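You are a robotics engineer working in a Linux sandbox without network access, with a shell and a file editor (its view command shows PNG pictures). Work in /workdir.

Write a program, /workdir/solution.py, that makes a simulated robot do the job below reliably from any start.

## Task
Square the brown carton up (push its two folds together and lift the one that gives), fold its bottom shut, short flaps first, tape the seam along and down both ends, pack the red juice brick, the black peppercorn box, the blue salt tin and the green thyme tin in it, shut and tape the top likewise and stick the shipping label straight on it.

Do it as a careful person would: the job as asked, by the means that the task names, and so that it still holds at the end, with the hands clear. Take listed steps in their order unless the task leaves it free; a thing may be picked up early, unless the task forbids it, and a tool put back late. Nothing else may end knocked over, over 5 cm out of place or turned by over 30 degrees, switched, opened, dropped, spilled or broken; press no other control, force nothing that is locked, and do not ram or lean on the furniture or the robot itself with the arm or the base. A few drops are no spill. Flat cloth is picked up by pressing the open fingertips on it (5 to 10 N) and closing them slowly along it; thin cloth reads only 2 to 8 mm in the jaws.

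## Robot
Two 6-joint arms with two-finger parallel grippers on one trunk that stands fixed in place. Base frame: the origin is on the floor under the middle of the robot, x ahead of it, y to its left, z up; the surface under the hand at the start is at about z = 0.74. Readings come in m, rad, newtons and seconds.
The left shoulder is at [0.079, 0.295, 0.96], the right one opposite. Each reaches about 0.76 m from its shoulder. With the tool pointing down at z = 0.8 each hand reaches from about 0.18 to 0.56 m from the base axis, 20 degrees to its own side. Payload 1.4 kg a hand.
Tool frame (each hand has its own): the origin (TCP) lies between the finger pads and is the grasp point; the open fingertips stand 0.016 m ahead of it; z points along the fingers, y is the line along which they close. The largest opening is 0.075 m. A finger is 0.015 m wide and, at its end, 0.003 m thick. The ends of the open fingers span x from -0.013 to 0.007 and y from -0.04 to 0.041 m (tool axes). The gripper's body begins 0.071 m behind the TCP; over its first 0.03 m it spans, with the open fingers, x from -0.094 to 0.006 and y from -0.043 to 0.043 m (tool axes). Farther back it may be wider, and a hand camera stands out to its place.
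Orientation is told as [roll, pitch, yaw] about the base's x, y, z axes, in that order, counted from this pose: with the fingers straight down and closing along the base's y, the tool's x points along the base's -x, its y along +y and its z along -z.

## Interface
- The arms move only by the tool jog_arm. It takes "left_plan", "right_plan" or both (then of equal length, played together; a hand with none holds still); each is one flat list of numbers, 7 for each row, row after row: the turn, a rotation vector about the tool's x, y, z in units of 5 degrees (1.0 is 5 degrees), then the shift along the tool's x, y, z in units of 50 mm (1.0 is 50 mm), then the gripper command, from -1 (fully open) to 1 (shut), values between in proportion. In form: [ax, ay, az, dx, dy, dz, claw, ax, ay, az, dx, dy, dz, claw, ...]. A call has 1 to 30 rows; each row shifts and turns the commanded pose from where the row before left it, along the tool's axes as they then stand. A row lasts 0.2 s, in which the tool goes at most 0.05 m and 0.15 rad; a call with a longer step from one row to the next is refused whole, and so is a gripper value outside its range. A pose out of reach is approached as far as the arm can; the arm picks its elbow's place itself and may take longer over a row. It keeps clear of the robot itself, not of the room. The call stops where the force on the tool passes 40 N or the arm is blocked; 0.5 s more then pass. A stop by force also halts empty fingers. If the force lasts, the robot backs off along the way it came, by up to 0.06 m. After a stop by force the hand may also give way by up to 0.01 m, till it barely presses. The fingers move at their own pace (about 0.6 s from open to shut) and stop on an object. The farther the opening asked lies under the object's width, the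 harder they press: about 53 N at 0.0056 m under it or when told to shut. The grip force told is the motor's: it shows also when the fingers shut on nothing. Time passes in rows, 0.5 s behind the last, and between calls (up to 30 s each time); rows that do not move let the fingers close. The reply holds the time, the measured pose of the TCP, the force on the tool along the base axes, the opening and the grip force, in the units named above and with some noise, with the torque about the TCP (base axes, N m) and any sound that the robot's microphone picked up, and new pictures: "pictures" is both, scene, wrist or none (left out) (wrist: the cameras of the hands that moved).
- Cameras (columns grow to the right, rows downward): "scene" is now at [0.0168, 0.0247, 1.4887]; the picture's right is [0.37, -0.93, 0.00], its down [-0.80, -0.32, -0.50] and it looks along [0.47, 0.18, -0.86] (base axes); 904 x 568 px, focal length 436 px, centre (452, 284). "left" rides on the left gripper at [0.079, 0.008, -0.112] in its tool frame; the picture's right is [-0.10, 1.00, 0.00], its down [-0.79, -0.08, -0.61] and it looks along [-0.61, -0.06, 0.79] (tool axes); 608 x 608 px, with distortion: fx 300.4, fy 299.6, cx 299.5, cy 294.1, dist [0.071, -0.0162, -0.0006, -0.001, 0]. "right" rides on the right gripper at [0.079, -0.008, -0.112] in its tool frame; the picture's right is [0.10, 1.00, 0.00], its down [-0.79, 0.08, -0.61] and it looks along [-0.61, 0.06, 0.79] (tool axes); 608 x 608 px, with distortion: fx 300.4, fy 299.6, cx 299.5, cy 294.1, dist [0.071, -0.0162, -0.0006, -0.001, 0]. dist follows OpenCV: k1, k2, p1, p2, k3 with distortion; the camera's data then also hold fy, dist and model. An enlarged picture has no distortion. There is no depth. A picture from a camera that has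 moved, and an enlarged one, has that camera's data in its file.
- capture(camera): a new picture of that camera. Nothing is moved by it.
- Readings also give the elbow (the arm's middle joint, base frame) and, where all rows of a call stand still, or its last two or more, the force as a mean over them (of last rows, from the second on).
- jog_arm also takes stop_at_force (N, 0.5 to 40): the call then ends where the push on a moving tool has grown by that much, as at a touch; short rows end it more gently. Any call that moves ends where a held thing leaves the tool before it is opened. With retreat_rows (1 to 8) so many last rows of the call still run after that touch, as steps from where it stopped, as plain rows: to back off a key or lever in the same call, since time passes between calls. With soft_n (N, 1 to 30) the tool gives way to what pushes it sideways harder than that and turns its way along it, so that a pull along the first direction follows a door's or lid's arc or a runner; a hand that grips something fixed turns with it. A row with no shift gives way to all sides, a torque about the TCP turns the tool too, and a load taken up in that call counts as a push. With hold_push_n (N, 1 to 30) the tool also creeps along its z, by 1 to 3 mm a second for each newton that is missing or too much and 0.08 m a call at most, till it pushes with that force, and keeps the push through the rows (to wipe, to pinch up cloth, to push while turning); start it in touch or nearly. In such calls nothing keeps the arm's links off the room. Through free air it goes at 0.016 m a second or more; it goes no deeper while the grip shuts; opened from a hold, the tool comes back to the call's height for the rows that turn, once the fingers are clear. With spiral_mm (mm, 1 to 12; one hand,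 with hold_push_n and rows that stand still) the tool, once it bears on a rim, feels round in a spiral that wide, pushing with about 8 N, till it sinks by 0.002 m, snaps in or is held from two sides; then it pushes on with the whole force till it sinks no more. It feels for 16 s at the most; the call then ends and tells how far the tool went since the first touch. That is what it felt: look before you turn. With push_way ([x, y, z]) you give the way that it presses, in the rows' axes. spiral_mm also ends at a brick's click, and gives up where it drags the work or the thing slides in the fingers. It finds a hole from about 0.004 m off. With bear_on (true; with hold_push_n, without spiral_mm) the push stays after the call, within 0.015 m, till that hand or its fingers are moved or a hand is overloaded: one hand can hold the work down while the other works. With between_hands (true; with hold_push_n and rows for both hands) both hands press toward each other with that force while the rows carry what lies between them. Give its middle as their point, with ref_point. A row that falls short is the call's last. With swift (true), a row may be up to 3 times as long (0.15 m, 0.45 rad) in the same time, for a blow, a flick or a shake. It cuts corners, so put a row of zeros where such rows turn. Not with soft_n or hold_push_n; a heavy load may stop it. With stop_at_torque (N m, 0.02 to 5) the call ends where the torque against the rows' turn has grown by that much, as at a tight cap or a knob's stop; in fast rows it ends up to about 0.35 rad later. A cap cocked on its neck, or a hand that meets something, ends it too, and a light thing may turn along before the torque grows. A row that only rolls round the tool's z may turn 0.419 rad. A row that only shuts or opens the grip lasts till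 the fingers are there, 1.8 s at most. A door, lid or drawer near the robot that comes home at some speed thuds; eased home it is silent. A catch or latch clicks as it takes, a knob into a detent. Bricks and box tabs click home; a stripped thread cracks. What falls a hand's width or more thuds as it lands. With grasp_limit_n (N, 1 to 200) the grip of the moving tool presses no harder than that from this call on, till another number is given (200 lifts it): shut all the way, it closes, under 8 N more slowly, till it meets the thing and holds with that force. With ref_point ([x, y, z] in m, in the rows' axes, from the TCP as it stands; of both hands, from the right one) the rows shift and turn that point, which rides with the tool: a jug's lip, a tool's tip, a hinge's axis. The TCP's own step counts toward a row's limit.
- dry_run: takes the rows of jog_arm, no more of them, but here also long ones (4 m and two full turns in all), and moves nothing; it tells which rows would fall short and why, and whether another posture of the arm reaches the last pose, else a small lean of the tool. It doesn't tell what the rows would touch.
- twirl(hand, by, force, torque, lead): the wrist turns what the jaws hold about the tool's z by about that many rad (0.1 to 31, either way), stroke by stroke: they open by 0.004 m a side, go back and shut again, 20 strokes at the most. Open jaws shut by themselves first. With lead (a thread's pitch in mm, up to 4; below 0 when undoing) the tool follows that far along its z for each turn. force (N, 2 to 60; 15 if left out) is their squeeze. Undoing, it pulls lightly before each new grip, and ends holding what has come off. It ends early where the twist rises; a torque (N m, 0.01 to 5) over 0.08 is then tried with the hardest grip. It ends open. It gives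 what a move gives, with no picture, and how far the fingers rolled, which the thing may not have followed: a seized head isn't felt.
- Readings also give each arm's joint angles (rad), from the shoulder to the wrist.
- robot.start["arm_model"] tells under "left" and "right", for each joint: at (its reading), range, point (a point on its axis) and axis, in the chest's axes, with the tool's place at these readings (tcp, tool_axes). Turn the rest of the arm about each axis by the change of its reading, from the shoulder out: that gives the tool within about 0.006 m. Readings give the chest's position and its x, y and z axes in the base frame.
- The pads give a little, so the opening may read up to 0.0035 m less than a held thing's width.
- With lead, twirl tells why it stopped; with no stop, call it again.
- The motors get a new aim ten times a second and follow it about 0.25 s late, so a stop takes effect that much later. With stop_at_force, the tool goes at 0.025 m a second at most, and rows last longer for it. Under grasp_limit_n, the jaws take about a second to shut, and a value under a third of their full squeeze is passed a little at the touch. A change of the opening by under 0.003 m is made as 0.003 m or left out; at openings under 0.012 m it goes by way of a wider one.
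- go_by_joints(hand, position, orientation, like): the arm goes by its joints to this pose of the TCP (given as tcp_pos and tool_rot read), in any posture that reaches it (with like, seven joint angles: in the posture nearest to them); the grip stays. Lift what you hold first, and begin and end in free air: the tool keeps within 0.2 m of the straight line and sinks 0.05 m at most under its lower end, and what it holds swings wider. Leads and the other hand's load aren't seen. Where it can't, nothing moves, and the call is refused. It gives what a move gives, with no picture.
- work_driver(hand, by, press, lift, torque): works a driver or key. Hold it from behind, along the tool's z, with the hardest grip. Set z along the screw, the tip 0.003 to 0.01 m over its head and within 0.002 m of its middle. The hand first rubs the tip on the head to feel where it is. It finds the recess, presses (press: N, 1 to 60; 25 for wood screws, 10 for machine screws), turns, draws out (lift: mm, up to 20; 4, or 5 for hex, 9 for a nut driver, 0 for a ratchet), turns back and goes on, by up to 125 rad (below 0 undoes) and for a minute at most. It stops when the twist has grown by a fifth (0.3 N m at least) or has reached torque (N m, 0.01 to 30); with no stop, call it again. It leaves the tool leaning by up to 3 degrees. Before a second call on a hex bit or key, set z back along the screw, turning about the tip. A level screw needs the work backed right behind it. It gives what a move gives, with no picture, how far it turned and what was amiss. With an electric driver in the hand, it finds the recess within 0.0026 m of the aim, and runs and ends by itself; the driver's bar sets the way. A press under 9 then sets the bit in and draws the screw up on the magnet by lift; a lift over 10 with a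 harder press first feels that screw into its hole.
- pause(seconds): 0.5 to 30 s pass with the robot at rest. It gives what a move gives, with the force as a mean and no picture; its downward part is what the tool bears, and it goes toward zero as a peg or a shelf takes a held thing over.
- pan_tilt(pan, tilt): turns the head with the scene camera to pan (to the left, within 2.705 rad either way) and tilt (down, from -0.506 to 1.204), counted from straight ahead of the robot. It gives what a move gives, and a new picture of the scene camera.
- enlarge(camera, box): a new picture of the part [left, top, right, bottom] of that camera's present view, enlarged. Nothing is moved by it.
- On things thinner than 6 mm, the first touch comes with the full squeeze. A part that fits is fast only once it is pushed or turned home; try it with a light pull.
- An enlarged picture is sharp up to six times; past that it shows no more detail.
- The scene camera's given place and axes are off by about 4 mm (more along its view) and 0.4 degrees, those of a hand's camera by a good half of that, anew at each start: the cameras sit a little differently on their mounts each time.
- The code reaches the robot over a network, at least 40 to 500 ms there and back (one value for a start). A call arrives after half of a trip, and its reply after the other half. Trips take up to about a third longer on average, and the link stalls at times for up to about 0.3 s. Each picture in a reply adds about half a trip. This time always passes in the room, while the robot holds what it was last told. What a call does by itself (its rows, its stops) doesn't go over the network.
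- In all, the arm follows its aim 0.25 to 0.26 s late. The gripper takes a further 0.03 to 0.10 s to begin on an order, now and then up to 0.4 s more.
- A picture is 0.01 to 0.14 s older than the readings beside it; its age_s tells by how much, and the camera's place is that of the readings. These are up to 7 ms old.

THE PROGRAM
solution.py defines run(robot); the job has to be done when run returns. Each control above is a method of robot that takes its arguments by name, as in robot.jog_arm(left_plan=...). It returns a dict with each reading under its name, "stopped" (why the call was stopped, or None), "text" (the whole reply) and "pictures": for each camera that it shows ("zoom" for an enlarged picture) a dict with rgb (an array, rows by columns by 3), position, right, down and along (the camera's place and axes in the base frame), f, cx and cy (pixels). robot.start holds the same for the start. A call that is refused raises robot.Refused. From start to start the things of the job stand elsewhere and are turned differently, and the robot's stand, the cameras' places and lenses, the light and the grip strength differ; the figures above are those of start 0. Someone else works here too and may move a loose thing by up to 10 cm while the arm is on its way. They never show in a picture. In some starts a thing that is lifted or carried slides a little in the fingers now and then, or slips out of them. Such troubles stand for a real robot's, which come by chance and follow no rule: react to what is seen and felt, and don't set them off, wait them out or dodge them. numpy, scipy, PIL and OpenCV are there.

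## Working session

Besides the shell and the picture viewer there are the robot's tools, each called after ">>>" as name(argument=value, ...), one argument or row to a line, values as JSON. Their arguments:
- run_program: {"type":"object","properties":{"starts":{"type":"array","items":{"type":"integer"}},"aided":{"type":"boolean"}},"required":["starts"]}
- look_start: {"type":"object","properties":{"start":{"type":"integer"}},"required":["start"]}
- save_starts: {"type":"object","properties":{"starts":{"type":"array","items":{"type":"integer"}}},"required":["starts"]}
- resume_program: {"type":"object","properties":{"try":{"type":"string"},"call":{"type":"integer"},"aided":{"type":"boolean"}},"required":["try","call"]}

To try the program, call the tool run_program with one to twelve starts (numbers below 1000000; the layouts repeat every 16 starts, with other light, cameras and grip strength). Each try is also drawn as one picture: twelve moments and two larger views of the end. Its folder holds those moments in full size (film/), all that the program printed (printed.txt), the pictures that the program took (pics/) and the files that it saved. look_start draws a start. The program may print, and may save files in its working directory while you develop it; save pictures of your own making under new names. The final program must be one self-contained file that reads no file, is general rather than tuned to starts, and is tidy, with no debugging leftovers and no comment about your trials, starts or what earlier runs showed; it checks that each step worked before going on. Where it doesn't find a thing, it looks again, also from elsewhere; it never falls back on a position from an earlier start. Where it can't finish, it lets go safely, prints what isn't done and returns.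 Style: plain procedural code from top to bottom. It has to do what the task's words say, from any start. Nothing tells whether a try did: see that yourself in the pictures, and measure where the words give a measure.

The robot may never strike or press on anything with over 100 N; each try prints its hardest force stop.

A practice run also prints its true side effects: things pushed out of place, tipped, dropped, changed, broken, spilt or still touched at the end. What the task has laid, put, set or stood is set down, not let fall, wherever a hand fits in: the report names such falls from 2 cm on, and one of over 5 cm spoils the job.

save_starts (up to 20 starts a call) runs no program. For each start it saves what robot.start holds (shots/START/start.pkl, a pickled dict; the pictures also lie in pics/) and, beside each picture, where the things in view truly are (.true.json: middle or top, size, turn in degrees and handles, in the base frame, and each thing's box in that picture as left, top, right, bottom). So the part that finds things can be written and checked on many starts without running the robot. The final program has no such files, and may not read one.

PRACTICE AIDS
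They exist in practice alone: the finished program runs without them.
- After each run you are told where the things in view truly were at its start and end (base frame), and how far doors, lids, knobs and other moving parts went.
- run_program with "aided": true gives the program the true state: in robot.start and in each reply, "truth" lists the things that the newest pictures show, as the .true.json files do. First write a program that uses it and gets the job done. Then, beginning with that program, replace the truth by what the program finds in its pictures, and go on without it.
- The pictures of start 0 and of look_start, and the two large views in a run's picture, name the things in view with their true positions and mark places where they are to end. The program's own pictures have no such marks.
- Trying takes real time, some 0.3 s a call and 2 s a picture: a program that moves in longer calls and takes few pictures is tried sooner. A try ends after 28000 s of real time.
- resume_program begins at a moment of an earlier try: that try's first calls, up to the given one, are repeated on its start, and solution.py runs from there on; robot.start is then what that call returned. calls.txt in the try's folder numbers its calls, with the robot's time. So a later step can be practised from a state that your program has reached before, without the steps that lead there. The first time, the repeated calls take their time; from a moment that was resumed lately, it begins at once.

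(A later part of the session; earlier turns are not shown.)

```bash
cd /workdir && cat see1.py && cat job1.py
```

```text
# ---- seeing
LENGTH, WIDTH, HEIGHT, FLAP, BOARD = 0.21, 0.15, 0.106, 0.0755, 0.0035
CORNERS = np.array(list(itertools.product((-1, 1), repeat=3)), float)
def panels(K, skew=np.pi / 2, flaps=np.zeros((2, 4))):
    """The carton's boards as boxes: 4 walls (front, left, back, right), their bottom flaps, their top flaps."""
    d = V(-np.cos(skew), np.sin(skew), 0) * WIDTH / 2
    ring = [-X * LENGTH / 2 - d, X * LENGTH / 2 - d, X * LENGTH / 2 + d, -X * LENGTH / 2 + d]
    walls, lids = [], [[], []]
    for i in range(4):
        p, q = ring[i], ring[(i + 1) % 4]; u = unit(q - p); out = np.cross(u, Z); mid = (p + q + out * BOARD) / 2; h = HEIGHT / 2 - 0.004 * (i % 2)
        walls.append(box(K @ frame(axes(out, u), mid), norm(q - p), 2 * h, BOARD))
        for end, up in enumerate((-Z, Z)):
            v = np.cos(flaps[end][i]) * up - np.sin(flaps[end][i]) * out
            lids[end].append(box(K @ frame(axes(np.cross(u, v), u), mid + up * h + v * FLAP / 2), norm(q - p) - 0.006, FLAP, BOARD))
    return walls + lids[0] + lids[1]
def picture(p):
    """A picture freed of distortion, with its camera's frame and matrix."""
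    M = np.array([[p['f'], 0, p['cx']], [0, p.get('fy', p['f']), p['cy']], [0, 0, 1]]); rgb = np.asarray(p['rgb'], np.uint8)
    if 'dist' in p: rgb = cv2.undistort(rgb, M, np.array(p['dist'], float))
    R = Rotation.from_matrix(np.column_stack([p['right'], p['down'], p['along']])).as_matrix()
    return {'rgb': rgb.astype(np.float32), 'T': frame(R, p['position']), 'M': M, 'hidden': np.zeros(rgb.shape[:2], np.uint8)}
def pixel(pic, P, T=None):
    p = at(inv(pic['T'] if T is None else T), P) @ pic['M'].T
    return p[..., :2] / np.maximum(p[..., 2:], 1e-3)
def sight(pic, uv):
    uv = np.asarray(uv, float)
    return np.concatenate([uv, np.ones(uv.shape[:-1] + (1,))], -1) @ np.linalg.inv(pic['M']).T @ pic['T'][:3, :3].T
def on_level(pic, uv, z):
    d = sight(pic, uv); o = pic['T'][:3, 3]
    return o + d * ((z - o[2]) / d[..., 2])[..., None]
def sample(image, uv, border=0):
    uv = np.asarray(uv, np.float32); flat = uv.reshape(len(uv), -1, 2)
    return cv2.remap(image, flat[..., 0], flat[..., 1], cv2.INTER_LINEAR, borderValue=border).reshape(uv.shape[:-1] + image.shape[2:])
def paint(pic, boxes):
    mask = np.zeros(pic['hidden'].shape, np.uint8)
    for T, half in boxes: cv2.fillConvexPoly(mask, cv2.convexHull(np.clip(pixel(pic, at(T, CORNERS * half)) * 8, -1e5, 1e5).astype(np.int32)), 1, shift=3)
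    return mask
def brown(pic):
    if 'brown' not in pic:
        c = cv2.GaussianBlur(pic['rgb'], (0, 0), 0.8)
        pic['brown'] = (c[..., 0] - c[..., 2]) / (c.sum(-1) + 30)
    return pic['brown']
def outline(pic, boxes, step=5):
    """Points on the boxes' common outline: whose they are, where on it, and the outward direction in the picture."""
    whose, local, normal, uv = [], [], [], []
    for k, (T, half) in enumerate(boxes):
        c = pixel(pic, at(T, CORNERS * half)); ring = cv2.convexHull(c.astype(np.float32), returnPoints=False)[:, 0]
        for i, j in zip(ring, np.roll(ring, -1)):
            n = min(int(norm(c[j] - c[i]) / step), 150)
            if n < 2: continue
            p = (CORNERS[i] + (CORNERS[j] - CORNERS[i]) * ((np.arange(n) + 0.5) / n)[:, None]) * half
            whose += [k] * n; local.append(p); uv.append(pixel(pic, at(T, p))); normal += [unit((c[j] - c[i])[::-1] * (1, -1))] * n
    whose, local, normal, uv = np.array(whose), np.vstack(local), np.array(normal), np.vstack(uv)
    mask = paint(pic, boxes).astype(np.float32)
    free = (sample(mask, uv + 2 * normal) + sample(mask, uv + 6 * normal) < 0.3) & (sample(mask, uv - 4 * normal) > 0.5)
    return whose[free], local[free], normal[free], uv[free]
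def edges(pic, image, uv, normal, reach):
    """Where, along each normal, the image steps down; and whether it does."""
    w = max(2, reach // 4); t = np.arange(-reach - w, reach + w + 1.0)
    lines = uv[:, None] + t[:, None] * normal[:, None]
    run = np.cumsum(sample(image, lines), 1)
    fall = (2 * run[:, w:-w] - run[:, :-2 * w] - run[:, 2 * w:]) / w
    i = (fall * np.exp(-0.3 * (t[w:-w] / reach) ** 2))[:, 1:-1].argmax(1) + 1; k = np.arange(len(uv))
    a, b, c = fall[k, i - 1], fall[k, i], fall[k, i + 1]
    off = t[w + i] + 0.5 + np.clip(0.5 * (a - c) / np.minimum(a - 2 * b + c, -1e-6), -1, 1)
    return off, b, sample(pic['hidden'].astype(np.float32), lines, 1).max(1) < 0.5
def solve(misfit, x, spread, scale, times=4):
    """Robust least squares with a pull toward zero; spread is each unknown's likely size."""
    for _ in range(times):
        r = misfit(x); J = np.column_stack([misfit(x + 1e-3 * s * e) - r for s, e in zip(spread, np.eye(len(x)))]) / 1e-3
        w = 1 / (1 + (r / scale) ** 2) ** 2 / scale ** 2
        H = J.T @ (J * w[:, None]) + np.eye(len(x))
        x = x - spread * np.linalg.solve(H, J.T @ (w * r) + x / spread)
    return x, H
def fit_outline(pics, shape, x, spread, reaches=(24, 12, 6, 4), camera=lambda x, pic: pic['T']):
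    """Fit the unknowns x so that the outline of the boxes shape(x) lies on the edges of the brown in the pictures."""
    for reach in reaches:
        seen, boxes, count = [], shape(x), 0
        for pic in pics:
            view = dict(pic, T=camera(x, pic)); whose, local, normal, uv = outline(view, boxes)
            if not len(uv): continue
            off, fall, clear = edges(view, brown(pic), uv, normal, reach); ok = clear & (fall > 0.035); count += clear.sum()
            seen.append((pic, whose[ok], local[ok], normal[ok], dot(uv[ok], normal[ok]) + off[ok]))
        def misfit(x):
            T = np.array([b[0] for b in shape(x)])
            return np.concatenate([dot(pixel(pic, (T[k, :3, :3] @ p[..., None])[..., 0] + T[k, :3, 3], camera(x, pic)), n) - goal for pic, k, p, n, goal in seen])
        x, H = solve(misfit, x, spread, reach / 2.5)
    return x, (np.abs(misfit(x)) < 1.5).sum() / max(count, 1), H, misfit(x)
def flat_frame(x, y, turn, skew=2 * D):
    """The frame of the carton lying on its front wall, from that wall's middle and the heading of its top."""
    R = np.column_stack([level(turn + np.pi / 2), Z, level(turn)])
    return frame(R, V(x, y, TABLE + BOARD) + R @ V(-np.cos(skew), np.sin(skew), 0) * WIDTH / 2)
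def hide(pic, P, r):
    """Mark what these balls hide."""
    p = at(inv(pic['T']), P); ring = np.stack([np.cos(np.arange(12) * 30 * D), np.sin(np.arange(12) * 30 * D)], -1)
    for c, radius in zip(p, r):
        if c[2] < 0.3 * norm(c) or norm(c) < 1.05 * radius: continue
        rim = (c + ring @ axes(c, Y)[:, :2].T * radius / np.sqrt(1 - radius ** 2 / dot(c, c))) @ pic['M'].T
        if rim[:, 2].min() > 0.002: cv2.fillConvexPoly(pic['hidden'], (rim[:, :2] / rim[:, 2:]).astype(np.int32), 1)
ARM_SPREAD = np.r_[V(1, 1, 1, 2.5, 2.5, 2.5) * D, [0.07] * 6, [0.6 * D] * 3, [0.006] * 3, [0.25 * D] * 3, [0.002] * 3]
def camera_frame(p): return frame(Rotation.from_matrix(np.column_stack([p['right'], p['down'], p['along']])).as_matrix(), p['position'])
def view(camera, p):
    """A picture with its camera's corrected place, and what the robot itself hides in it."""
    pic = picture(p); pic['told'] = pic['T']
    if camera == 'scene': pic['T'] = pic['T'] @ nudge(S['head'])
    else:
        pic['q'], pic['mount'] = joints(camera), inv(reading(camera)) @ pic['T']
        pic['T'] = pose(camera) @ pic['mount'] @ nudge(S['fix'][camera][18:])
        pic['hidden'][max(0, int(p['cy'] + 0.42 * p['f'])):] = 1
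    for hand in HANDS:
        P, r = balls(hand, joints(hand), opening(hand)); n = 24 if hand == camera else None
        hide(pic, P[:n], r[:n] + (0.003 if hand == camera else 0.008))
    for T, half in S['things']['plate']: pic['hidden'] |= paint(pic, [(shifted(T, 0.05 * T[:3, 0] * 2), half * V(0.38, 1, 1))]) if camera == 'scene' else 0
    pic['hidden'][:5] = pic['hidden'][-5:] = pic['hidden'][:, :5] = pic['hidden'][:, -5:] = 1
    return pic
def look(camera): return view(camera, call('capture', camera=camera)['pictures'][camera])
def calibrate(hand, boxes, middle, count=14):
    """Learn where the arm truly stands, from pictures of the flat carton that its camera takes in many postures."""
    mount = S['mount'][hand]
    Q = S['rng'].uniform(LOW + V(0.9, 0.9, 0.6, 0.1, 0.15, 0.1), HIGH - V(0.9, 0.6, 0.3, 0.1, 0.15, 0.1), (200000, 6))
    T = fk(hand, Q) @ mount; v = middle - T[:, :3, 3]; d = norm(v); v = unit(v)
    Q = Q[(d > 0.27) & (d < 0.42) & (dot(v, T[:, :3, 2]) > np.cos(22 * D)) & (v[:, 2] < -0.6) & (dot(v, T[:, :3, 1]) < 0.1)]
    Q = Q[gap(hand, Q) > 0.06]; stops, pics = [Q[0]], []
    while len(stops) < count: stops.append(Q[np.min([norm((Q - q) * V(2, 2, 2, 1, 1, 0.7)) for q in stops], 0).argmax()])
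    while stops:
        travel(hand, stops.pop(np.argmin([norm(q - S['aim'][hand]) for q in stops])), 0.075, room=0.05); pics.append(look(hand))
    camera = lambda x, pic: links(hand, pic['q'], x)[0] @ mount @ nudge(x[18:])
    S['fix'][hand], share = fit_outline(pics, lambda x: boxes, np.zeros(24), ARM_SPREAD, (40, 24, 12, 6, 4), camera)[:2]
    P('calibrated', hand, share, np.round(S['fix'][hand][:6] / D, 1), np.round(S['fix'][hand][12:18], 3))
def park(hand): travel(hand, PARK + V(0.3 if hand == 'left' else -0.3, 0, 0, 0, 0, 0))
GUN_BALLS = np.array([(0.0345 + 0.027 * np.cos(a), 0.0075 + 0.027 * np.sin(a), 0, 0.035) for a in np.arange(6) * 60 * D] + [(0.1415, -0.0505, z, 0.013) for z in (-0.018, 0, 0.018)]
                     + [(0.128, -0.028, z, 0.007) for z in (-0.02, 0, 0.02)] + [(0.1, -0.025, -0.022, 0.012)] + [(x, -0.017, 0, 0.018) for x in (-0.14, -0.11, -0.08, -0.05)])
ROLLER = V(0.1415, -0.0505, 0)
def carry(hand, T, b): S['held'][hand] = None if b is None else np.column_stack([at(T, b[:, :3]), b[:, 3]])
def prepare(robot):
    begin(robot); truth(); st = restore()
    S['top'] = box(place(0.68, 0.06, 0), 0.7, 0.95, 0)
    if st: return st
    S['head'] = np.zeros(6); S['mount'] = {h: inv(reading(h)) @ camera_frame(robot.start['pictures'][h]) for h in HANDS}
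    for h in HANDS: park(h)
    call('pan_tilt', pan=0, tilt=1.0); true_things()
    c = TR['brown carton']; K = flat_frame(*c['centre'][:2], (c['yaw'] + 90) * D); F = true_frame('shipping label'); f = at(F, 0, 0.026, -0.038)
    S['things']['label feeder'] = [box(frame(F[:3, :3], f), 0.12, 0.118, 0.075)]
    S['things']['walls'] = [box(frame(np.eye(3), (0.5, f[1] + 0.235 + 0.15, 1)), 3, 0.3, 2), box(frame(np.eye(3), (f[0] + 0.126 + 0.15, f[1] - 0.3, 0.87)), 0.3, 0.36, 0.28)]
    for h in HANDS: calibrate(h, panels(K, 2 * D), K[:3, 3]); park(h)
    true_things(); mark('calibrated')
    return 'calibrated'
# ---- the carton
def carton_boxes(): return panels(S['K'], S['skew'], S['flaps'])
def set_carton(K, skew, flaps):
    S.update(K=K, skew=skew, flaps=np.array(flaps, float)); S['things']['carton'] = carton_boxes()
def stages(states):
    """The carton's boards, each with a frame for every one of these states."""
    return [(np.array([b[0] for b in same]), same[0][1]) for same in zip(*[panels(*state) for state in states])]
def resting(K, skew, flaps):
    """The carton's frame, moved up or down till its lowest corner is on the table."""
    return shifted(K, (TABLE - min(at(T, CORNERS * half)[:, 2].min() for T, half in panels(K, skew, flaps))) * Z)
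def sheet():
    """The frame of the lying carton's front wall: x toward the top flaps, y toward the left fold."""
    K = S['K']; p = at(K, V(np.cos(S['skew']), -np.sin(S['skew']), 0) * WIDTH / 2)
    return frame(rz(heading(K[:3, 2])), V(p[0], p[1], TABLE))
def scene(point, half=None):
    """A picture from the head, turned to the point; with half, enlarged to that many metres round it."""
    pic = look('scene')
    if half is None: return pic
    u = pixel(pic, point); r = half * pic['M'][0, 0] / norm(point - pic['T'][:3, 3]); h, w = pic['hidden'].shape; r = V(r * w / h, r)
    u = np.clip(u, r, V(w, h) - r)
    return view('scene', call('enlarge', camera='scene', box=[int(a) for a in np.r_[u - r, u + r]])['pictures']['zoom'])
def measure(skew=3 * D, flaps=8 * D, place=0.02, turn=10 * D):
    """Look at the carton where it rests, and fit its place, skew and flaps, each within about that much of what is expected."""
    K, was = S['K'], S['flaps']; pics = [scene(K[:3, 3], 0.2)]
    lying = abs(K[2, 1]) > 0.7
    def state(x):
        a, f = S['skew'] + x[3], was + x[4:].reshape(2, 4); T = frame(rz(x[2]) @ K[:3, :3], K[:3, 3] + V(x[0], x[1], 0))
        if lying: T[2, 3] = TABLE + BOARD + np.sin(a) * WIDTH / 2
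        return T, a, f
    spread = np.r_[place, place, turn, skew, np.broadcast_to(flaps, (2, 4)).ravel()]
    fits = [fit_outline(pics, lambda x: panels(*state(x)), V(0, 0, 0, s * skew, *[0] * 8), spread, (48, 32, 16, 8, 5)) for s in (0, -1, 1)]
    x, share = max(fits, key=lambda f: f[1])[:2]
    set_carton(*state(x))
    report('measured %.2f' % share, pics[0])  # dev
    return share
def notch(angle, dip, toward, camera, x=0.0, width=0.032):
    """The pose in which the open fingertips straddle the lying carton's right fold when its walls stand at this angle."""
    dip = np.clip(angle + 22 * D, dip * D, 68 * D); T = tool(90 - dip / D, toward, camera, 0 * Z); a = max(angle, dip)
    fold = V(x, -LENGTH / 2 - WIDTH * np.cos(angle) - BOARD * np.sin(angle), BOARD + WIDTH * np.sin(angle) - BOARD * np.cos(angle))
    deep = min(width * np.cos(dip) / np.sin(a), (fold[2] + 0.002) / np.sin(dip))
    return shifted(T, fold + deep * V(0, np.cos(a), -np.sin(a)) + np.sign(T[2, 1]) * T[:3, 1] * width / 2)
def lying(C, skew): return flat_frame(*C[:2, 3], heading(C[:3, 0]), skew)
def bend_walls(angle):
    """Push the two folds together, and press the walls on over to this angle, from which they spring back."""
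    C = sheet(); A = C[:3, :3]; skew = S['skew']; turn = 100 * D; angles = np.linspace(min(skew, 90 * D), turn, int(max(turn - skew, 0) / (13 * D)) + 2); rest = angle - 44 * D
    lean = lambda a: max(3, a / D - 50); y = LENGTH / 2 + 0.004
    stops = ways(lambda t, x: [tool(lean(skew), t, -90, x, y + 0.011 + z * np.tan(lean(skew) * D), z) for z in (0.06, 0)] + [tool(lean(a), t, -90, x, y, 0.001) for a in angles] + [tool(lean(turn), t, -90, x, y + 0.1, 0.12)],
                 (-90, -75, -105, -60), (0, -0.015, -0.03))
    folds = ways(lambda *way: [shifted(notch(skew, *way), V(0, -0.045, 0.04))] + [notch(a, *way) for a in [skew, *angles, *np.linspace(turn + 6 * D, angle, 4), angle - 15 * D, angle - 30 * D, rest]],
                 (42, 48, 54, 60), (90, 80, 100, 70, 110), (90, -90))
    def plan(shift):
        G = shifted(C, A @ shift); frames = np.array([C, C] + [G] * (len(angles) + 1))
        yield G, min([clearance(panels(lying(G, a), a)) for a in (skew, 60 * D, turn, angle)] + [inside(at(G, CORNERS * V(0.06, 0.105, 0)))]) / 0.015
        yield pick('left', frames, stops, 0.015, width=0, touch=['table', 'carton'], skip=['arm'], carton=stages([(lying(T, a), a) for T, a in zip(frames, [skew, skew, *angles, turn])]))
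        yield pick('right', np.array([*frames] + [G] * 6), folds, 0.015, width=0.032, touch=['table'], skip=['carton', 'arm'])
    shifts = [V(x, y, 0) for x in (0, -0.03, -0.06, 0.03) for y in np.arange(-0.13, 0.02, 0.026)]
    shift, rating = search(lambda s: (r for _, r in plan(s)), shifts, norm(np.array(shifts)))
    G, (above, down, *stop, away), (near, first, *arc) = [p for p, _ in plan(shift)]; P('shift', shift)
    def squeeze(L, R, force, weight, speed=0.08):
        across = L[:3, 3] - R[:3, 3]; F = force * unit(across)
        play({'left': bear('left', L, -F * V(1, 1, 0) - weight * Z), 'right': bear('right', R, F)}, speed)
        loc(G, round(force, 1))  # dev
        return dot(tip('left') - tip('right') - across, unit(across))
    travel('left', above, 0); go('left', shifted(down, 0.009 * Z)); push('left', down, -4 * Z)
    travel('right', near, 0.032); go('right', shifted(first, -0.03 * A[:, 1]), first, speed=0.06)
    squeeze(shifted(stop[0], -A @ shift), first, 4, 3, 0.03); loose, more = squeeze(stop[0], arc[0], 5, 3, 0.05), 0
    for L, R, a in zip(stop[1:], arc[1:], angles[1:]):
        while squeeze(L, R, min(13, 30 * norm(L[:3, 3] - R[:3, 3]) / np.sin(a)) + more, 3) - loose > 0.003 + 0.012 * np.sin(a):
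            more += 2.5
            if more > 8: raise Failed('the walls do not give')
        more = max(0, more - 2.5)
    arc = arc[len(stop):]
    play({'left': bear('left', stop[-1], -2 * A[:, 1]), 'right': bear('right', arc[0], A @ V(0, 2.5, -12))}, 0.08)
    loc(G, 'down')  # dev
    go('left', shifted(stop[-1], A @ V(0, 0.02, 0.02)), away)
    loc(G, 'left off')  # dev
    for T, f in zip(arc[1:], (11, 10, 10, 4, 2, 0)):
        push('right', T, A @ V(0, 0.2, -1) * f)
        loc(G, np.round(at(inv(G), T[:3, 3]), 3))  # dev
    go('right', shifted(arc[-1], A @ V(0, -0.06, 0.05)))
    set_carton(lying(G, rest), rest, S['flaps'])
def clasp(side, tilt, way):
    """A pose in the carton's frame with the fingertips on the middle of a short wall; they slant by tilt toward a heading in that wall."""
    z = V(-side * np.cos(tilt * D), *np.sin(tilt * D) * level(way * D)[:2])
    return frame(axes(z, -side * X), side * X * (LENGTH / 2 + BOARD + 0.003))
def roll_over(turn, force=8):
    """Take the carton between the hands by its short walls, turn it by a quarter about its long axis, and set it down."""
    K = S['K']; shape = S['skew'], S['flaps']; axis = K[:3, 0] * np.sign(K[1, 0]); n = 6
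    high = 0.022 * np.sign((K[:3, 1] + expm(axis * turn) @ K[:3, 1])[2]) * Y
    grips = {s: ways(lambda tilt, way: [shifted(clasp(s, tilt, way), s * X * d + high) for d in [0.025] + [0] * (n + 3) + [0.025]], (18, 21), range(0, 360, 10)) for s in (1, -1)}
    def plan(goal):
        R = rz(goal[2]) @ expm(axis * turn) @ K[:3, :3]; G = resting(frame(R, V(*goal[:2], 1)), *shape)
        path = [K] + [resting(between(K, G, t), *shape) for t in np.linspace(0, 1, n + 3)[1:-1]] + [G]
        yield path, min([clearance(panels(T, *shape)) for T in path[1::2] + [G]] + [inside(at(G, CORNERS * V(0.1, 0.07, 0.05)))]) / 0.02
        for hand, s in zip(HANDS, np.sign(K[1, 0]) * V(1, -1)): yield pick(hand, np.array([K] + path + [G]), (grips[s][0], grips[s][1] * 0.2, grips[s][2]), width=0.06, skip=['carton', 'arm'])
    goals = [V(x, y, a * D) for x in np.arange(0.3, 0.52, 0.03) for y in np.arange(-0.09, 0.1, 0.03) for a in {0, -round(wrap(heading(axis) - np.pi / 2) / D)}]
    goal, rating = search(lambda g: (r for _, r in plan(g)), goals, np.array([norm(g[:2] - (0.4, 0)) + 0.002 * abs(wrap(heading(axis) + g[2] - np.pi / 2)) / D for g in goals]))
    path, L, R = [p for p, _ in plan(goal)]; P('goal', goal)
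    def move(steps, force, speed):
        inward = [unit(R[k][:3, 3] - L[k][:3, 3]) * force for k in steps]
        play({'left': bear('left', L[steps], inward), 'right': bear('right', R[steps], -np.array(inward))}, speed)
        loc(np.eye(4), steps)  # dev
    travel('left', L[0], 0.06); travel('right', R[0], 0.06); move([0], 0, 0.1); move([1], 1, 0.05); move([1], force, 0.05)
    for k in range(2, n + 3): move([k], force, 0.08)
    move([n + 3], force, 0.04); move([n + 3], 1, 0.05); move([n + 4], 0, 0.06)
    set_carton(path[-1], *shape)
```

```bash
cd /workdir && cat job1_old.py && cat x8.py x9.py b.sh l.sh m.sh dev.py gun0.py mock.py
```

```text
# ---- the carton
def carton_boxes(): return panels(S['K'], S['skew'], S['flaps'])
def set_carton(K, skew, flaps):
    S.update(K=K, skew=skew, flaps=np.array(flaps, float)); S['things']['carton'] = carton_boxes()
def resting(K, skew, flaps):
    """The carton's frame, moved up or down till its lowest corner is on the table."""
    return shifted(K, (TABLE - min(at(T, CORNERS * half)[:, 2].min() for T, half in panels(K, skew, flaps))) * Z)
def sheet():
    """The frame of the lying carton's front wall: x toward the top flaps, y toward the left fold."""
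    K = S['K']; p = at(K, V(np.cos(S['skew']), -np.sin(S['skew']), 0) * WIDTH / 2)
    return frame(rz(heading(K[:3, 2])), V(p[0], p[1], TABLE))
def scene(point, half=None):
    """A picture from the head, turned to the point; with half, enlarged to that many metres round it."""
    pic = look('scene')
    if half is None: return pic
    u = pixel(pic, point); r = half * pic['M'][0, 0] / norm(point - pic['T'][:3, 3]); h, w = pic['hidden'].shape; r = V(r * w / h, r)
    u = np.clip(u, r, V(w, h) - r)
    return view('scene', call('enlarge', camera='scene', box=[int(a) for a in np.r_[u - r, u + r]])['pictures']['zoom'])
def measure(skew=3 * D, flaps=8 * D, place=0.02, turn=10 * D):
    """Look at the carton where it rests, and fit its place, skew and flaps, each within about that much of what is expected."""
    K, was = S['K'], S['flaps']; pics = [scene(K[:3, 3], 0.2)]
    lying = abs(K[2, 1]) > 0.7
    def state(x):
        a, f = S['skew'] + x[3], was + x[4:].reshape(2, 4); T = frame(rz(x[2]) @ K[:3, :3], K[:3, 3] + V(x[0], x[1], 0))
        if lying: T[2, 3] = TABLE + BOARD + np.sin(a) * WIDTH / 2
        return T, a, f
    spread = np.r_[place, place, turn, skew, np.broadcast_to(flaps, (2, 4)).ravel()]
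    fits = [fit_outline(pics, lambda x: panels(*state(x)), V(0, 0, 0, s * skew, *[0] * 8), spread, (48, 32, 16, 8, 5)) for s in (0, -1, 1)]
    x, share = max(fits, key=lambda f: f[1])[:2]
    set_carton(*state(x))
    report('measured %.2f' % share, pics[0])  # dev
    return share
def slide_flat(goal):
    """Drag the flat carton under the open fingertips till its front wall has this frame."""
    C = sheet(); turn = wrap(heading(goal[:3, 0]) - heading(C[:3, 0]))
    def grip(hand_turn, y, z): return frame(aim_axes(0, 0, hand_turn * D), V(0, y, z))
    mk = lambda c, y: [T @ grip(c, y, z) for T, z in ((C, 0.05), (C, 0.01), (between(C, goal, 0.5), 0.01), (goal, 0.01), (goal, 0.05))]
    up, down, *way, off = mk(*choose('right', mk, range(0, 360, 30), (-0.075, -0.11, -0.14), width=0.07, touch=['table', 'carton'], cost=lambda c, y: -y * 0.01))
    travel('right', up, 0.07); go('right', shifted(down, -0.008 * Z)); push('right', down, -7 * Z)
    push('right', [between(down, way[-1], t) for t in np.linspace(0, 1, 9)[1:]], -7 * Z + 3 * unit(way[-1][:3, 3] - down[:3, 3] + 1e-6))
    push('right', way[-1], -3 * Z); go('right', off)
    set_carton(goal @ inv(C) @ S['K'], S['skew'], S['flaps'])
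def notch(C, angle, dip, toward, camera, x=0.0, width=0.025):
    """The pose in which the open fingertips straddle the lying carton's right fold when its walls stand at this angle."""
    dip = max(dip * D, 0.4 * angle); yaw = heading(C[:3, 0]); R = aim_axes(np.pi / 2 - dip, yaw + toward * D, yaw + (toward + camera) * D); a = max(angle, dip)
    fold = V(x, -LENGTH / 2 - WIDTH * np.cos(angle) - BOARD * np.sin(angle), BOARD + WIDTH * np.sin(angle) - BOARD * np.cos(angle))
    deep = min(width * np.cos(dip) / np.sin(a), (fold[2] + 0.002) / np.sin(dip))
    return frame(R, at(C, fold + deep * V(0, np.cos(a), -np.sin(a))) + np.sign(R[2, 1]) * R[:, 1] * width / 2)
def open_carton():
    """Raise the back flap, pin the front flap under it, and lift the right fold."""
    C = sheet(); A = C[:3, :3]; yaw = heading(A[:, 0]); spot = lambda R, *p: frame(R, at(C, *p))
    mk = lambda l, t: [spot(aim_axes(l * D, yaw + t * D, yaw + (t + 90) * D), *p) for p in ((-0.155, -0.13, 0.04), (-0.155, -0.13, 0), (-0.1, -0.13, 0.06), (-0.06, -0.07, 0.004))]
    RL = mk(*choose('left', mk, (48, 44), (0, -10, -20), width=0, touch=['table'], skip=['arm', 'carton'], cost=lambda l, t: -(l + t / 2) * 1e-4))[0][:3, :3]
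    mk = lambda l, t, c: [spot(aim_axes(l * D, yaw + t * D, yaw + (t + c) * D), -0.012, -0.165, z) for z in (0.05, 0.011)]
    up, down = mk(*choose('right', mk, (15, 30), range(60, 121, 30), range(0, 360, 30), width=0, touch=['table', 'carton'], force=-14 * Z - 3 * A[:, 0], other=bear('left', [spot(RL, -0.09, -0.13, 0.065), spot(RL, -0.06, -0.07, 0.01)], 6 * A[:, 0]), cost=lambda l, t, c: l * 1e-4, enough=0.025))
    travel('right', up, 0); go('right', shifted(down, -0.008 * Z)); push('right', down, -12 * Z)
    travel('left', spot(RL, -0.145, -0.13, 0.04), 0)
    go('left', spot(RL, -0.145, -0.13, -0.004), speed=0.05); loc(C, 'table')
    go('left', spot(RL, -0.135, -0.13, -0.001), spot(RL, -0.118, -0.13, -0.001), speed=0.025); anchor = tip('right')
    play({'left': bear('left', frame(RL, tip('left')), 4 * A[:, 0]), 'right': bear('right', down, -14 * Z - 3 * A[:, 0])}, 0.06); e = at(inv(C), tip('left')) - (tip('right') - anchor) @ A
    loc(C, 'edge')  # dev
    moved = lambda: (tip('right') - anchor) * V(1, 1, 0)
    for a in V(10, 20, 30, 42, 55) * D:
        servo('left', shifted(spot(RL, e[0] + FLAP * (1 - np.cos(a)) + 0.003, -0.13, e[2] + FLAP * np.sin(a) + 0.003), moved()), limit=9)
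        loc(C, 'flap')  # dev
    for p in ((-0.098, -0.1, 0.036), (-0.08, -0.07, 0.016), (-0.064, -0.07, 0.003)): servo('left', shifted(spot(RL, *p), moved()), limit=7)
    pin = frame(RL, tip('left')); push('left', pin, -8 * Z); push('left', pin, -16 * Z); C = shifted(C, moved()); go('right', shifted(pose('right'), 0.05 * Z))
    loc(C, 'pinned')  # dev
    low = -np.sign(RL[2, 1]) * Y
    def wedge(w): push('left', shifted(pin, -RL @ low * w / 2), -16 * Z, point=low * w / 2, widths={'left': w})
    for w in (0.02, 0.04, 0.06): wedge(w)
    loc(C, 'wedged')  # dev
    def mk(d, t, c):
        arc = [notch(C, a * D, d, t, c, -0.02) for a in (10, 20, 30, 40, 50)]
        return [shifted(arc[0], A @ V(0, -0.03, 0.06)), shifted(arc[0], A @ V(0, -0.03, 0.003))] + arc
    up, down, *arc = mk(*choose('right', mk, (42, 48, 54, 60), range(70, 111, 10), (90, -90), width=0.025, touch=['table'], skip=['carton'], cost=lambda d, t, c: (abs(t - 90) + d) * 1e-4, enough=0.015))
    travel('right', up, 0.025); go('right', down, arc[0], speed=0.05)
    loc(C, 'under')  # dev
    for T in arc[1:]:
        push('right', T, A @ V(0, 5, 4))
        loc(C, 'lift')  # dev
    wedge(0)
    go('right', arc[-2], arc[-3], shifted(arc[-3], A @ V(0, -0.045, 0)), shifted(arc[-3], A @ V(0, -0.06, 0.05)))
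    push('left', pin, 0 * Z); go('left', up_from(pin))
    flaps = np.zeros((2, 4)); flaps[0, 2] = -30 * D
    set_carton(flat_frame(*at(C, 0.012, 0.005, 0)[:2], yaw, 20 * D), 20 * D, flaps)
def up_from(T): return shifted(T, 0.015 * Z - 0.09 * T[:3, 2] * V(1, 1, 0.6))
def bend_walls(angle, shift):
    """Push the two folds together till the walls stand at this angle; the left fold moves to the right by shift meanwhile."""
    C = sheet(); A = C[:3, :3]; yaw = heading(A[:, 0]); skew = S['skew']
    angles = np.linspace(skew, 110 * D, 7); slid = [shifted(C, -A[:, 1] * shift * s) for s in (np.cos(skew) - np.cos(angles)) / (np.cos(skew) - np.cos(110 * D))]
    def mk(l, t, c):
        R = aim_axes(l * D, yaw + t * D, yaw + (t + c) * D)
        return [frame(R, at(C, 0, LENGTH / 2 + 0.015, z)) for z in (0.06, 0.003)] + [frame(R, at(G, 0, LENGTH / 2 + 0.003, 0.003)) for G in slid]
    up, down, *stop = mk(*choose('left', mk, (48, 44), range(-105, -59, 15), (90, -90), width=0, touch=['table'], skip=['carton', 'arm'], cost=lambda l, t, c: (abs(t + 90) - l) * 1e-4, enough=0.015))
    mk = lambda *way: [shifted(notch(C, skew, *way), A @ V(0, -0.045, 0.04))] + [notch(G, a, *way) for G, a in zip(slid + slid[-1:], [*angles, angle])]
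    way = choose('right', mk, (42, 48, 54), range(70, 111, 10), (90, -90), width=0.025, touch=['table'], skip=['carton', 'arm'], cost=lambda d, t, c: (abs(t - 90) + d) * 1e-4, enough=0.015); near, *arc, last = mk(*way)
    travel('left', up, 0); go('left', shifted(down, -0.006 * Z)); push('left', stop[0], -3 * Z)
    travel('right', near, 0.025); go('right', shifted(arc[0], -0.03 * A[:, 1]), arc[0])
    loc(C, 'set')  # dev
    for L, R, a in zip(stop, arc, angles):
        F = (4 if a == skew else min(11, 6.3 * norm(L[:3, 3] - R[:3, 3]) / np.sin(a) / 0.25)) * unit(L[:3, 3] - R[:3, 3])
        play({'left': bear('left', L, -F * V(1, 1, 0) - 3 * Z), 'right': bear('right', R, F)}, 0.08)
        loc(C, round(a / D))  # dev
    G = slid[-1]; F = A @ V(0, 3, -11)
    play({'left': bear('left', stop[-1], -3 * A[:, 1] - 2 * Z), 'right': bear('right', notch(G, 115 * D, *way), F)}, 0.08)
    loc(C, 'down')  # dev
    go('left', shifted(stop[-1], A @ V(0, 0.02, 0.02)), shifted(stop[-1], A @ V(0, 0.11, 0.11)))
    loc(C, 'left off')  # dev
    for a in np.linspace(115 * D, angle, 4)[1:]:
        push('right', notch(G, a, *way), A @ V(0, 2, -9))
        loc(C, (round(a / D), np.round(notch(G, a, *way)[2, 3] - TABLE, 3)))  # dev
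    rest = 0.7 * (angle - 15 * D)
    for a, f in ((angle - 15 * D, 6), (angle - 30 * D, 3), (rest, 0)):
        push('right', notch(G, a, *way), A @ V(0, 0.2, -1) * f)
        loc(C, 'back')  # dev
    go('right', shifted(notch(G, rest, *way), A @ V(0, -0.06, 0.05)))
    set_carton(flat_frame(*G[:2, 3], yaw, rest), rest, S['flaps'])
def run(robot):
    st=prepare(robot)
    if st=='opened':
        S['adrift']=set(HANDS)
        bend_walls(136*D);park('left');park('right');measure(8*D)
        mark('squared');st='squared'
    if st=='squared':
        roll_over(90*D);park('left');park('right');measure();mark('standing')
def run(robot):
    st=prepare(robot);force=7;w=0.06
    K=S['K'];A=[0,0,0,10,18,21,24,26,28,30,32,35,40,50]
    path=[frame(expm(K[:3,0]*a*D)@K[:3,:3],K[:3,3]+z*Z) for a,z in zip(A,[0,0,0.04,0.07]+[0.085]*20)];g={}
    for hand,s in zip(HANDS,(1,-1)):
        o=ways(lambda way:[shifted(clasp(s,20,way),s*X*d+Y*0.02) for d in [0.025]+[0]*(len(A)-1)],range(90,160,10))
        g[hand]=pick(hand,np.array(path),o,width=w,skip=['carton','arm'])[0]
    L,R=g['left'],g['right']
    def move(k,f,speed):
        n=unit(R[k][:3,3]-L[k][:3,3])*f
        play({'left':bear('left',L[k],n),'right':bear('right',R[k],-n)},speed)
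    def say(k):
        T=truth();E=inv(path[k]);P('  ',A[k],'t %.1f'%S['last']['t'],*['%s %s'%(n[:5],np.round(at(E,T[n]['centre'])*1e3)) for n in ('brown carton','left wall','right wall') if n in T],T.get('left wall',{}).get('now'),
          *['%s %s z%s ft%s'%(h[0],np.round(at(E,tip(h))*1e3),np.round(E[:3,:3]@pose(h)[:3,2],2),S['last'][h+'_ft_force']) for h in HANDS])
        return abs(at(E,T['brown carton']['centre'])[1])<0.12
    travel('left',L[0],w);travel('right',R[0],w);move(1,1,0.05);move(1,force,0.05);call('capture',camera='scene');say(1)
    for k in range(2,len(A)):
        move(k,force,0.04)
        if A[k] in (21,26,30,35): call('capture',camera='right')
        call('capture',camera='scene')
        if not say(k): break
# b.sh xfile [run mark]
python mk.py lib2.py see1.py gun0.py job1.py dev.py "$@"
R=$(ls -d runs/* | tail -1); echo $R; grep -v '^#[0-9]* t=[0-9.]* .*o=0.0[0-9]* *$' $R/log.txt | tail -${1:-80}; tail -3 $R/printed.txt
# m.sh cols width pattern [tail n]: montage of last run's pictures
R=$(ls -d runs/* | tail -1); F=$(ls $R/pics/*.png | grep -v '/000_' | grep -E "$3" | tail -${4:-12}); [ -n "$F" ] && python mont.py v/a.png $1 $2 $F
def loc(C,tag):
    show(tag);P('      ',*['%s %s %s'%(h[0],np.round(at(inv(C),tip(h)),3),np.round(C[:3,:3].T@felt(h),1)) for h in HANDS])
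def report(tag,pic=None):
    T,h=S['things']['carton'][0]
    P('  ==',tag,'front wall',np.round(T[:3,3],3),'K',np.round(S['K'][:3,3],3),'long axis %.1f skew %.1f'%(heading(S['K'][:3,0])/D,S['skew']/D),np.round(S['flaps']/D).astype(int).tolist());show()
    if pic is not None:
        im=np.ascontiguousarray(pic['rgb'].astype(np.uint8)[:,:,::-1]);im[pic['hidden']>0,0]=140
        for u in outline(pic,carton_boxes())[3]: cv2.circle(im,tuple(int(a) for a in u),1,(255,255,0),-1)
        cv2.imwrite('fit_%03d.png'%S['n'],im)
def grip_frame(flip,g,xg=-0.05):
    z=V(np.sin(g),0,-np.cos(g));return frame(axes(z,X if flip else -X),V(xg,-0.017,0)+z*0.018)
def gun_at(r,psi,beta):
    t=level(psi);x=-np.sin(beta)*t-np.cos(beta)*Z;y=-np.cos(beta)*t+np.sin(beta)*Z;R=np.column_stack([x,y,np.cross(x,y)])
    return frame(R,r-R@ROLLER)
def gun(tag):
    g=truth().get('red tape gun');G=pose('right')@inv(S['grip']);E=inv(G)
    P('   gun',tag,'off',(np.round(at(E,g['centre'])*1e3),g['yaw'],g['tilt']) if g else None,'| model',round(heading(G[:3,0])/D),round(np.arccos(G[2,2])/D),'beta',round(np.arcsin(G[2,1])/D),'roller',np.round(at(G,ROLLER),3),'F',np.round(felt('right',at(inv(S['grip']),ROLLER)),1),'o',opening('right'))
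def take(G,grip):
    T=G@grip;S['grip']=grip;S['things'].pop('red tape gun',0)
    travel('right',shifted(T,0.07*Z),0.06);go('right',T);servo('right',T);jaws('right',0);carry('right',inv(grip),GUN_BALLS);gun('taken')
    go('right',shifted(T,0.08*Z));gun('lifted')
def put(G):
    T=G@S['grip'];travel('right',shifted(T,0.08*Z),speed=0.15);go('right',shifted(T,0.01*Z));servo('right',shifted(T,0.002*Z));gun('down');jaws('right',0.06);carry('right',None,None);gun('let go');go('right',shifted(pose('right'),0.08*Z))
import sys,pickle,json,numpy as np,os,copy
src=open('solution.py').read();G={'__name__':'sol'};exec(src,G)
from scipy.spatial.transform import Rotation as Rot
s=int(sys.argv[1])
class Mock:
    class Refused(Exception): pass
    def __init__(self):
        self.start=pickle.load(open(f'shots/{s}/start.pkl','rb'));T={}
        f=f'runs/007_start{s}/truth.pkl'
        if os.path.exists(f):
            for l in pickle.load(open(f,'rb')):
                for t in (l if isinstance(l,list) else l['truth']): T[t['name']]=t
        for c in ['scene','left','right']:
            for t in json.load(open(f'shots/{s}/pics/000_{c}.true.json'))['things']: T[t['name']]=t
        l=T['shipping label'];a=np.radians(l['yaw']+90);T.setdefault('red tape gun',dict(name='red tape gun',centre=list(G['rz'](a)@[-0.096,-0.581,-0.046]+l['centre']),yaw=l['yaw']+100,tilt=0,size=[.3,.12,.058]))
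        self.start['truth']=list(T.values());self.start['stopped']=None;self.start['text']=''
        for p in self.start['pictures'].values():
            for k in ('position','right','down','along'): p[k]=np.array(p[k])
        self.r=dict(self.start);self.worst=1
    def jog_arm(self,**kw):
        r=dict(self.r)
        for h in ('left','right'):
            if h+'_plan' in kw:
                rows=np.reshape(kw[h+'_plan'],(-1,7));p=np.array(r[h+'_tcp_pos']);R=Rot.from_euler('xyz',r[h+'_tool_rot']).as_matrix()@G['DOWN']
                assert np.linalg.norm(rows[:,:3],axis=1).max()*5*np.pi/180<=0.15 and np.linalg.norm(rows[:,3:6],axis=1).max()<=1,rows
                for w in rows: p=p+R@w[3:6]*0.05;R=R@G['expm'](w[:3]*5*np.pi/180)
                r[h+'_tcp_pos']=p;r[h+'_tool_rot']=Rot.from_matrix(R@G['DOWN']).as_euler('xyz');r[h+'_opening']=(1-rows[-1,6])*0.0375
        r['t']+=0.2*len(rows)+0.7;self.r=r;return r
    def __getattr__(self,n):
        def f(**kw):
            r=dict(self.r);r['pictures']=dict(self.start['pictures'],zoom=self.start['pictures']['scene']);return r
        return f
G['fit_outline']=lambda pics,shape,x,*a,**k:(x,1,None,None)
G['run'](Mock())
```

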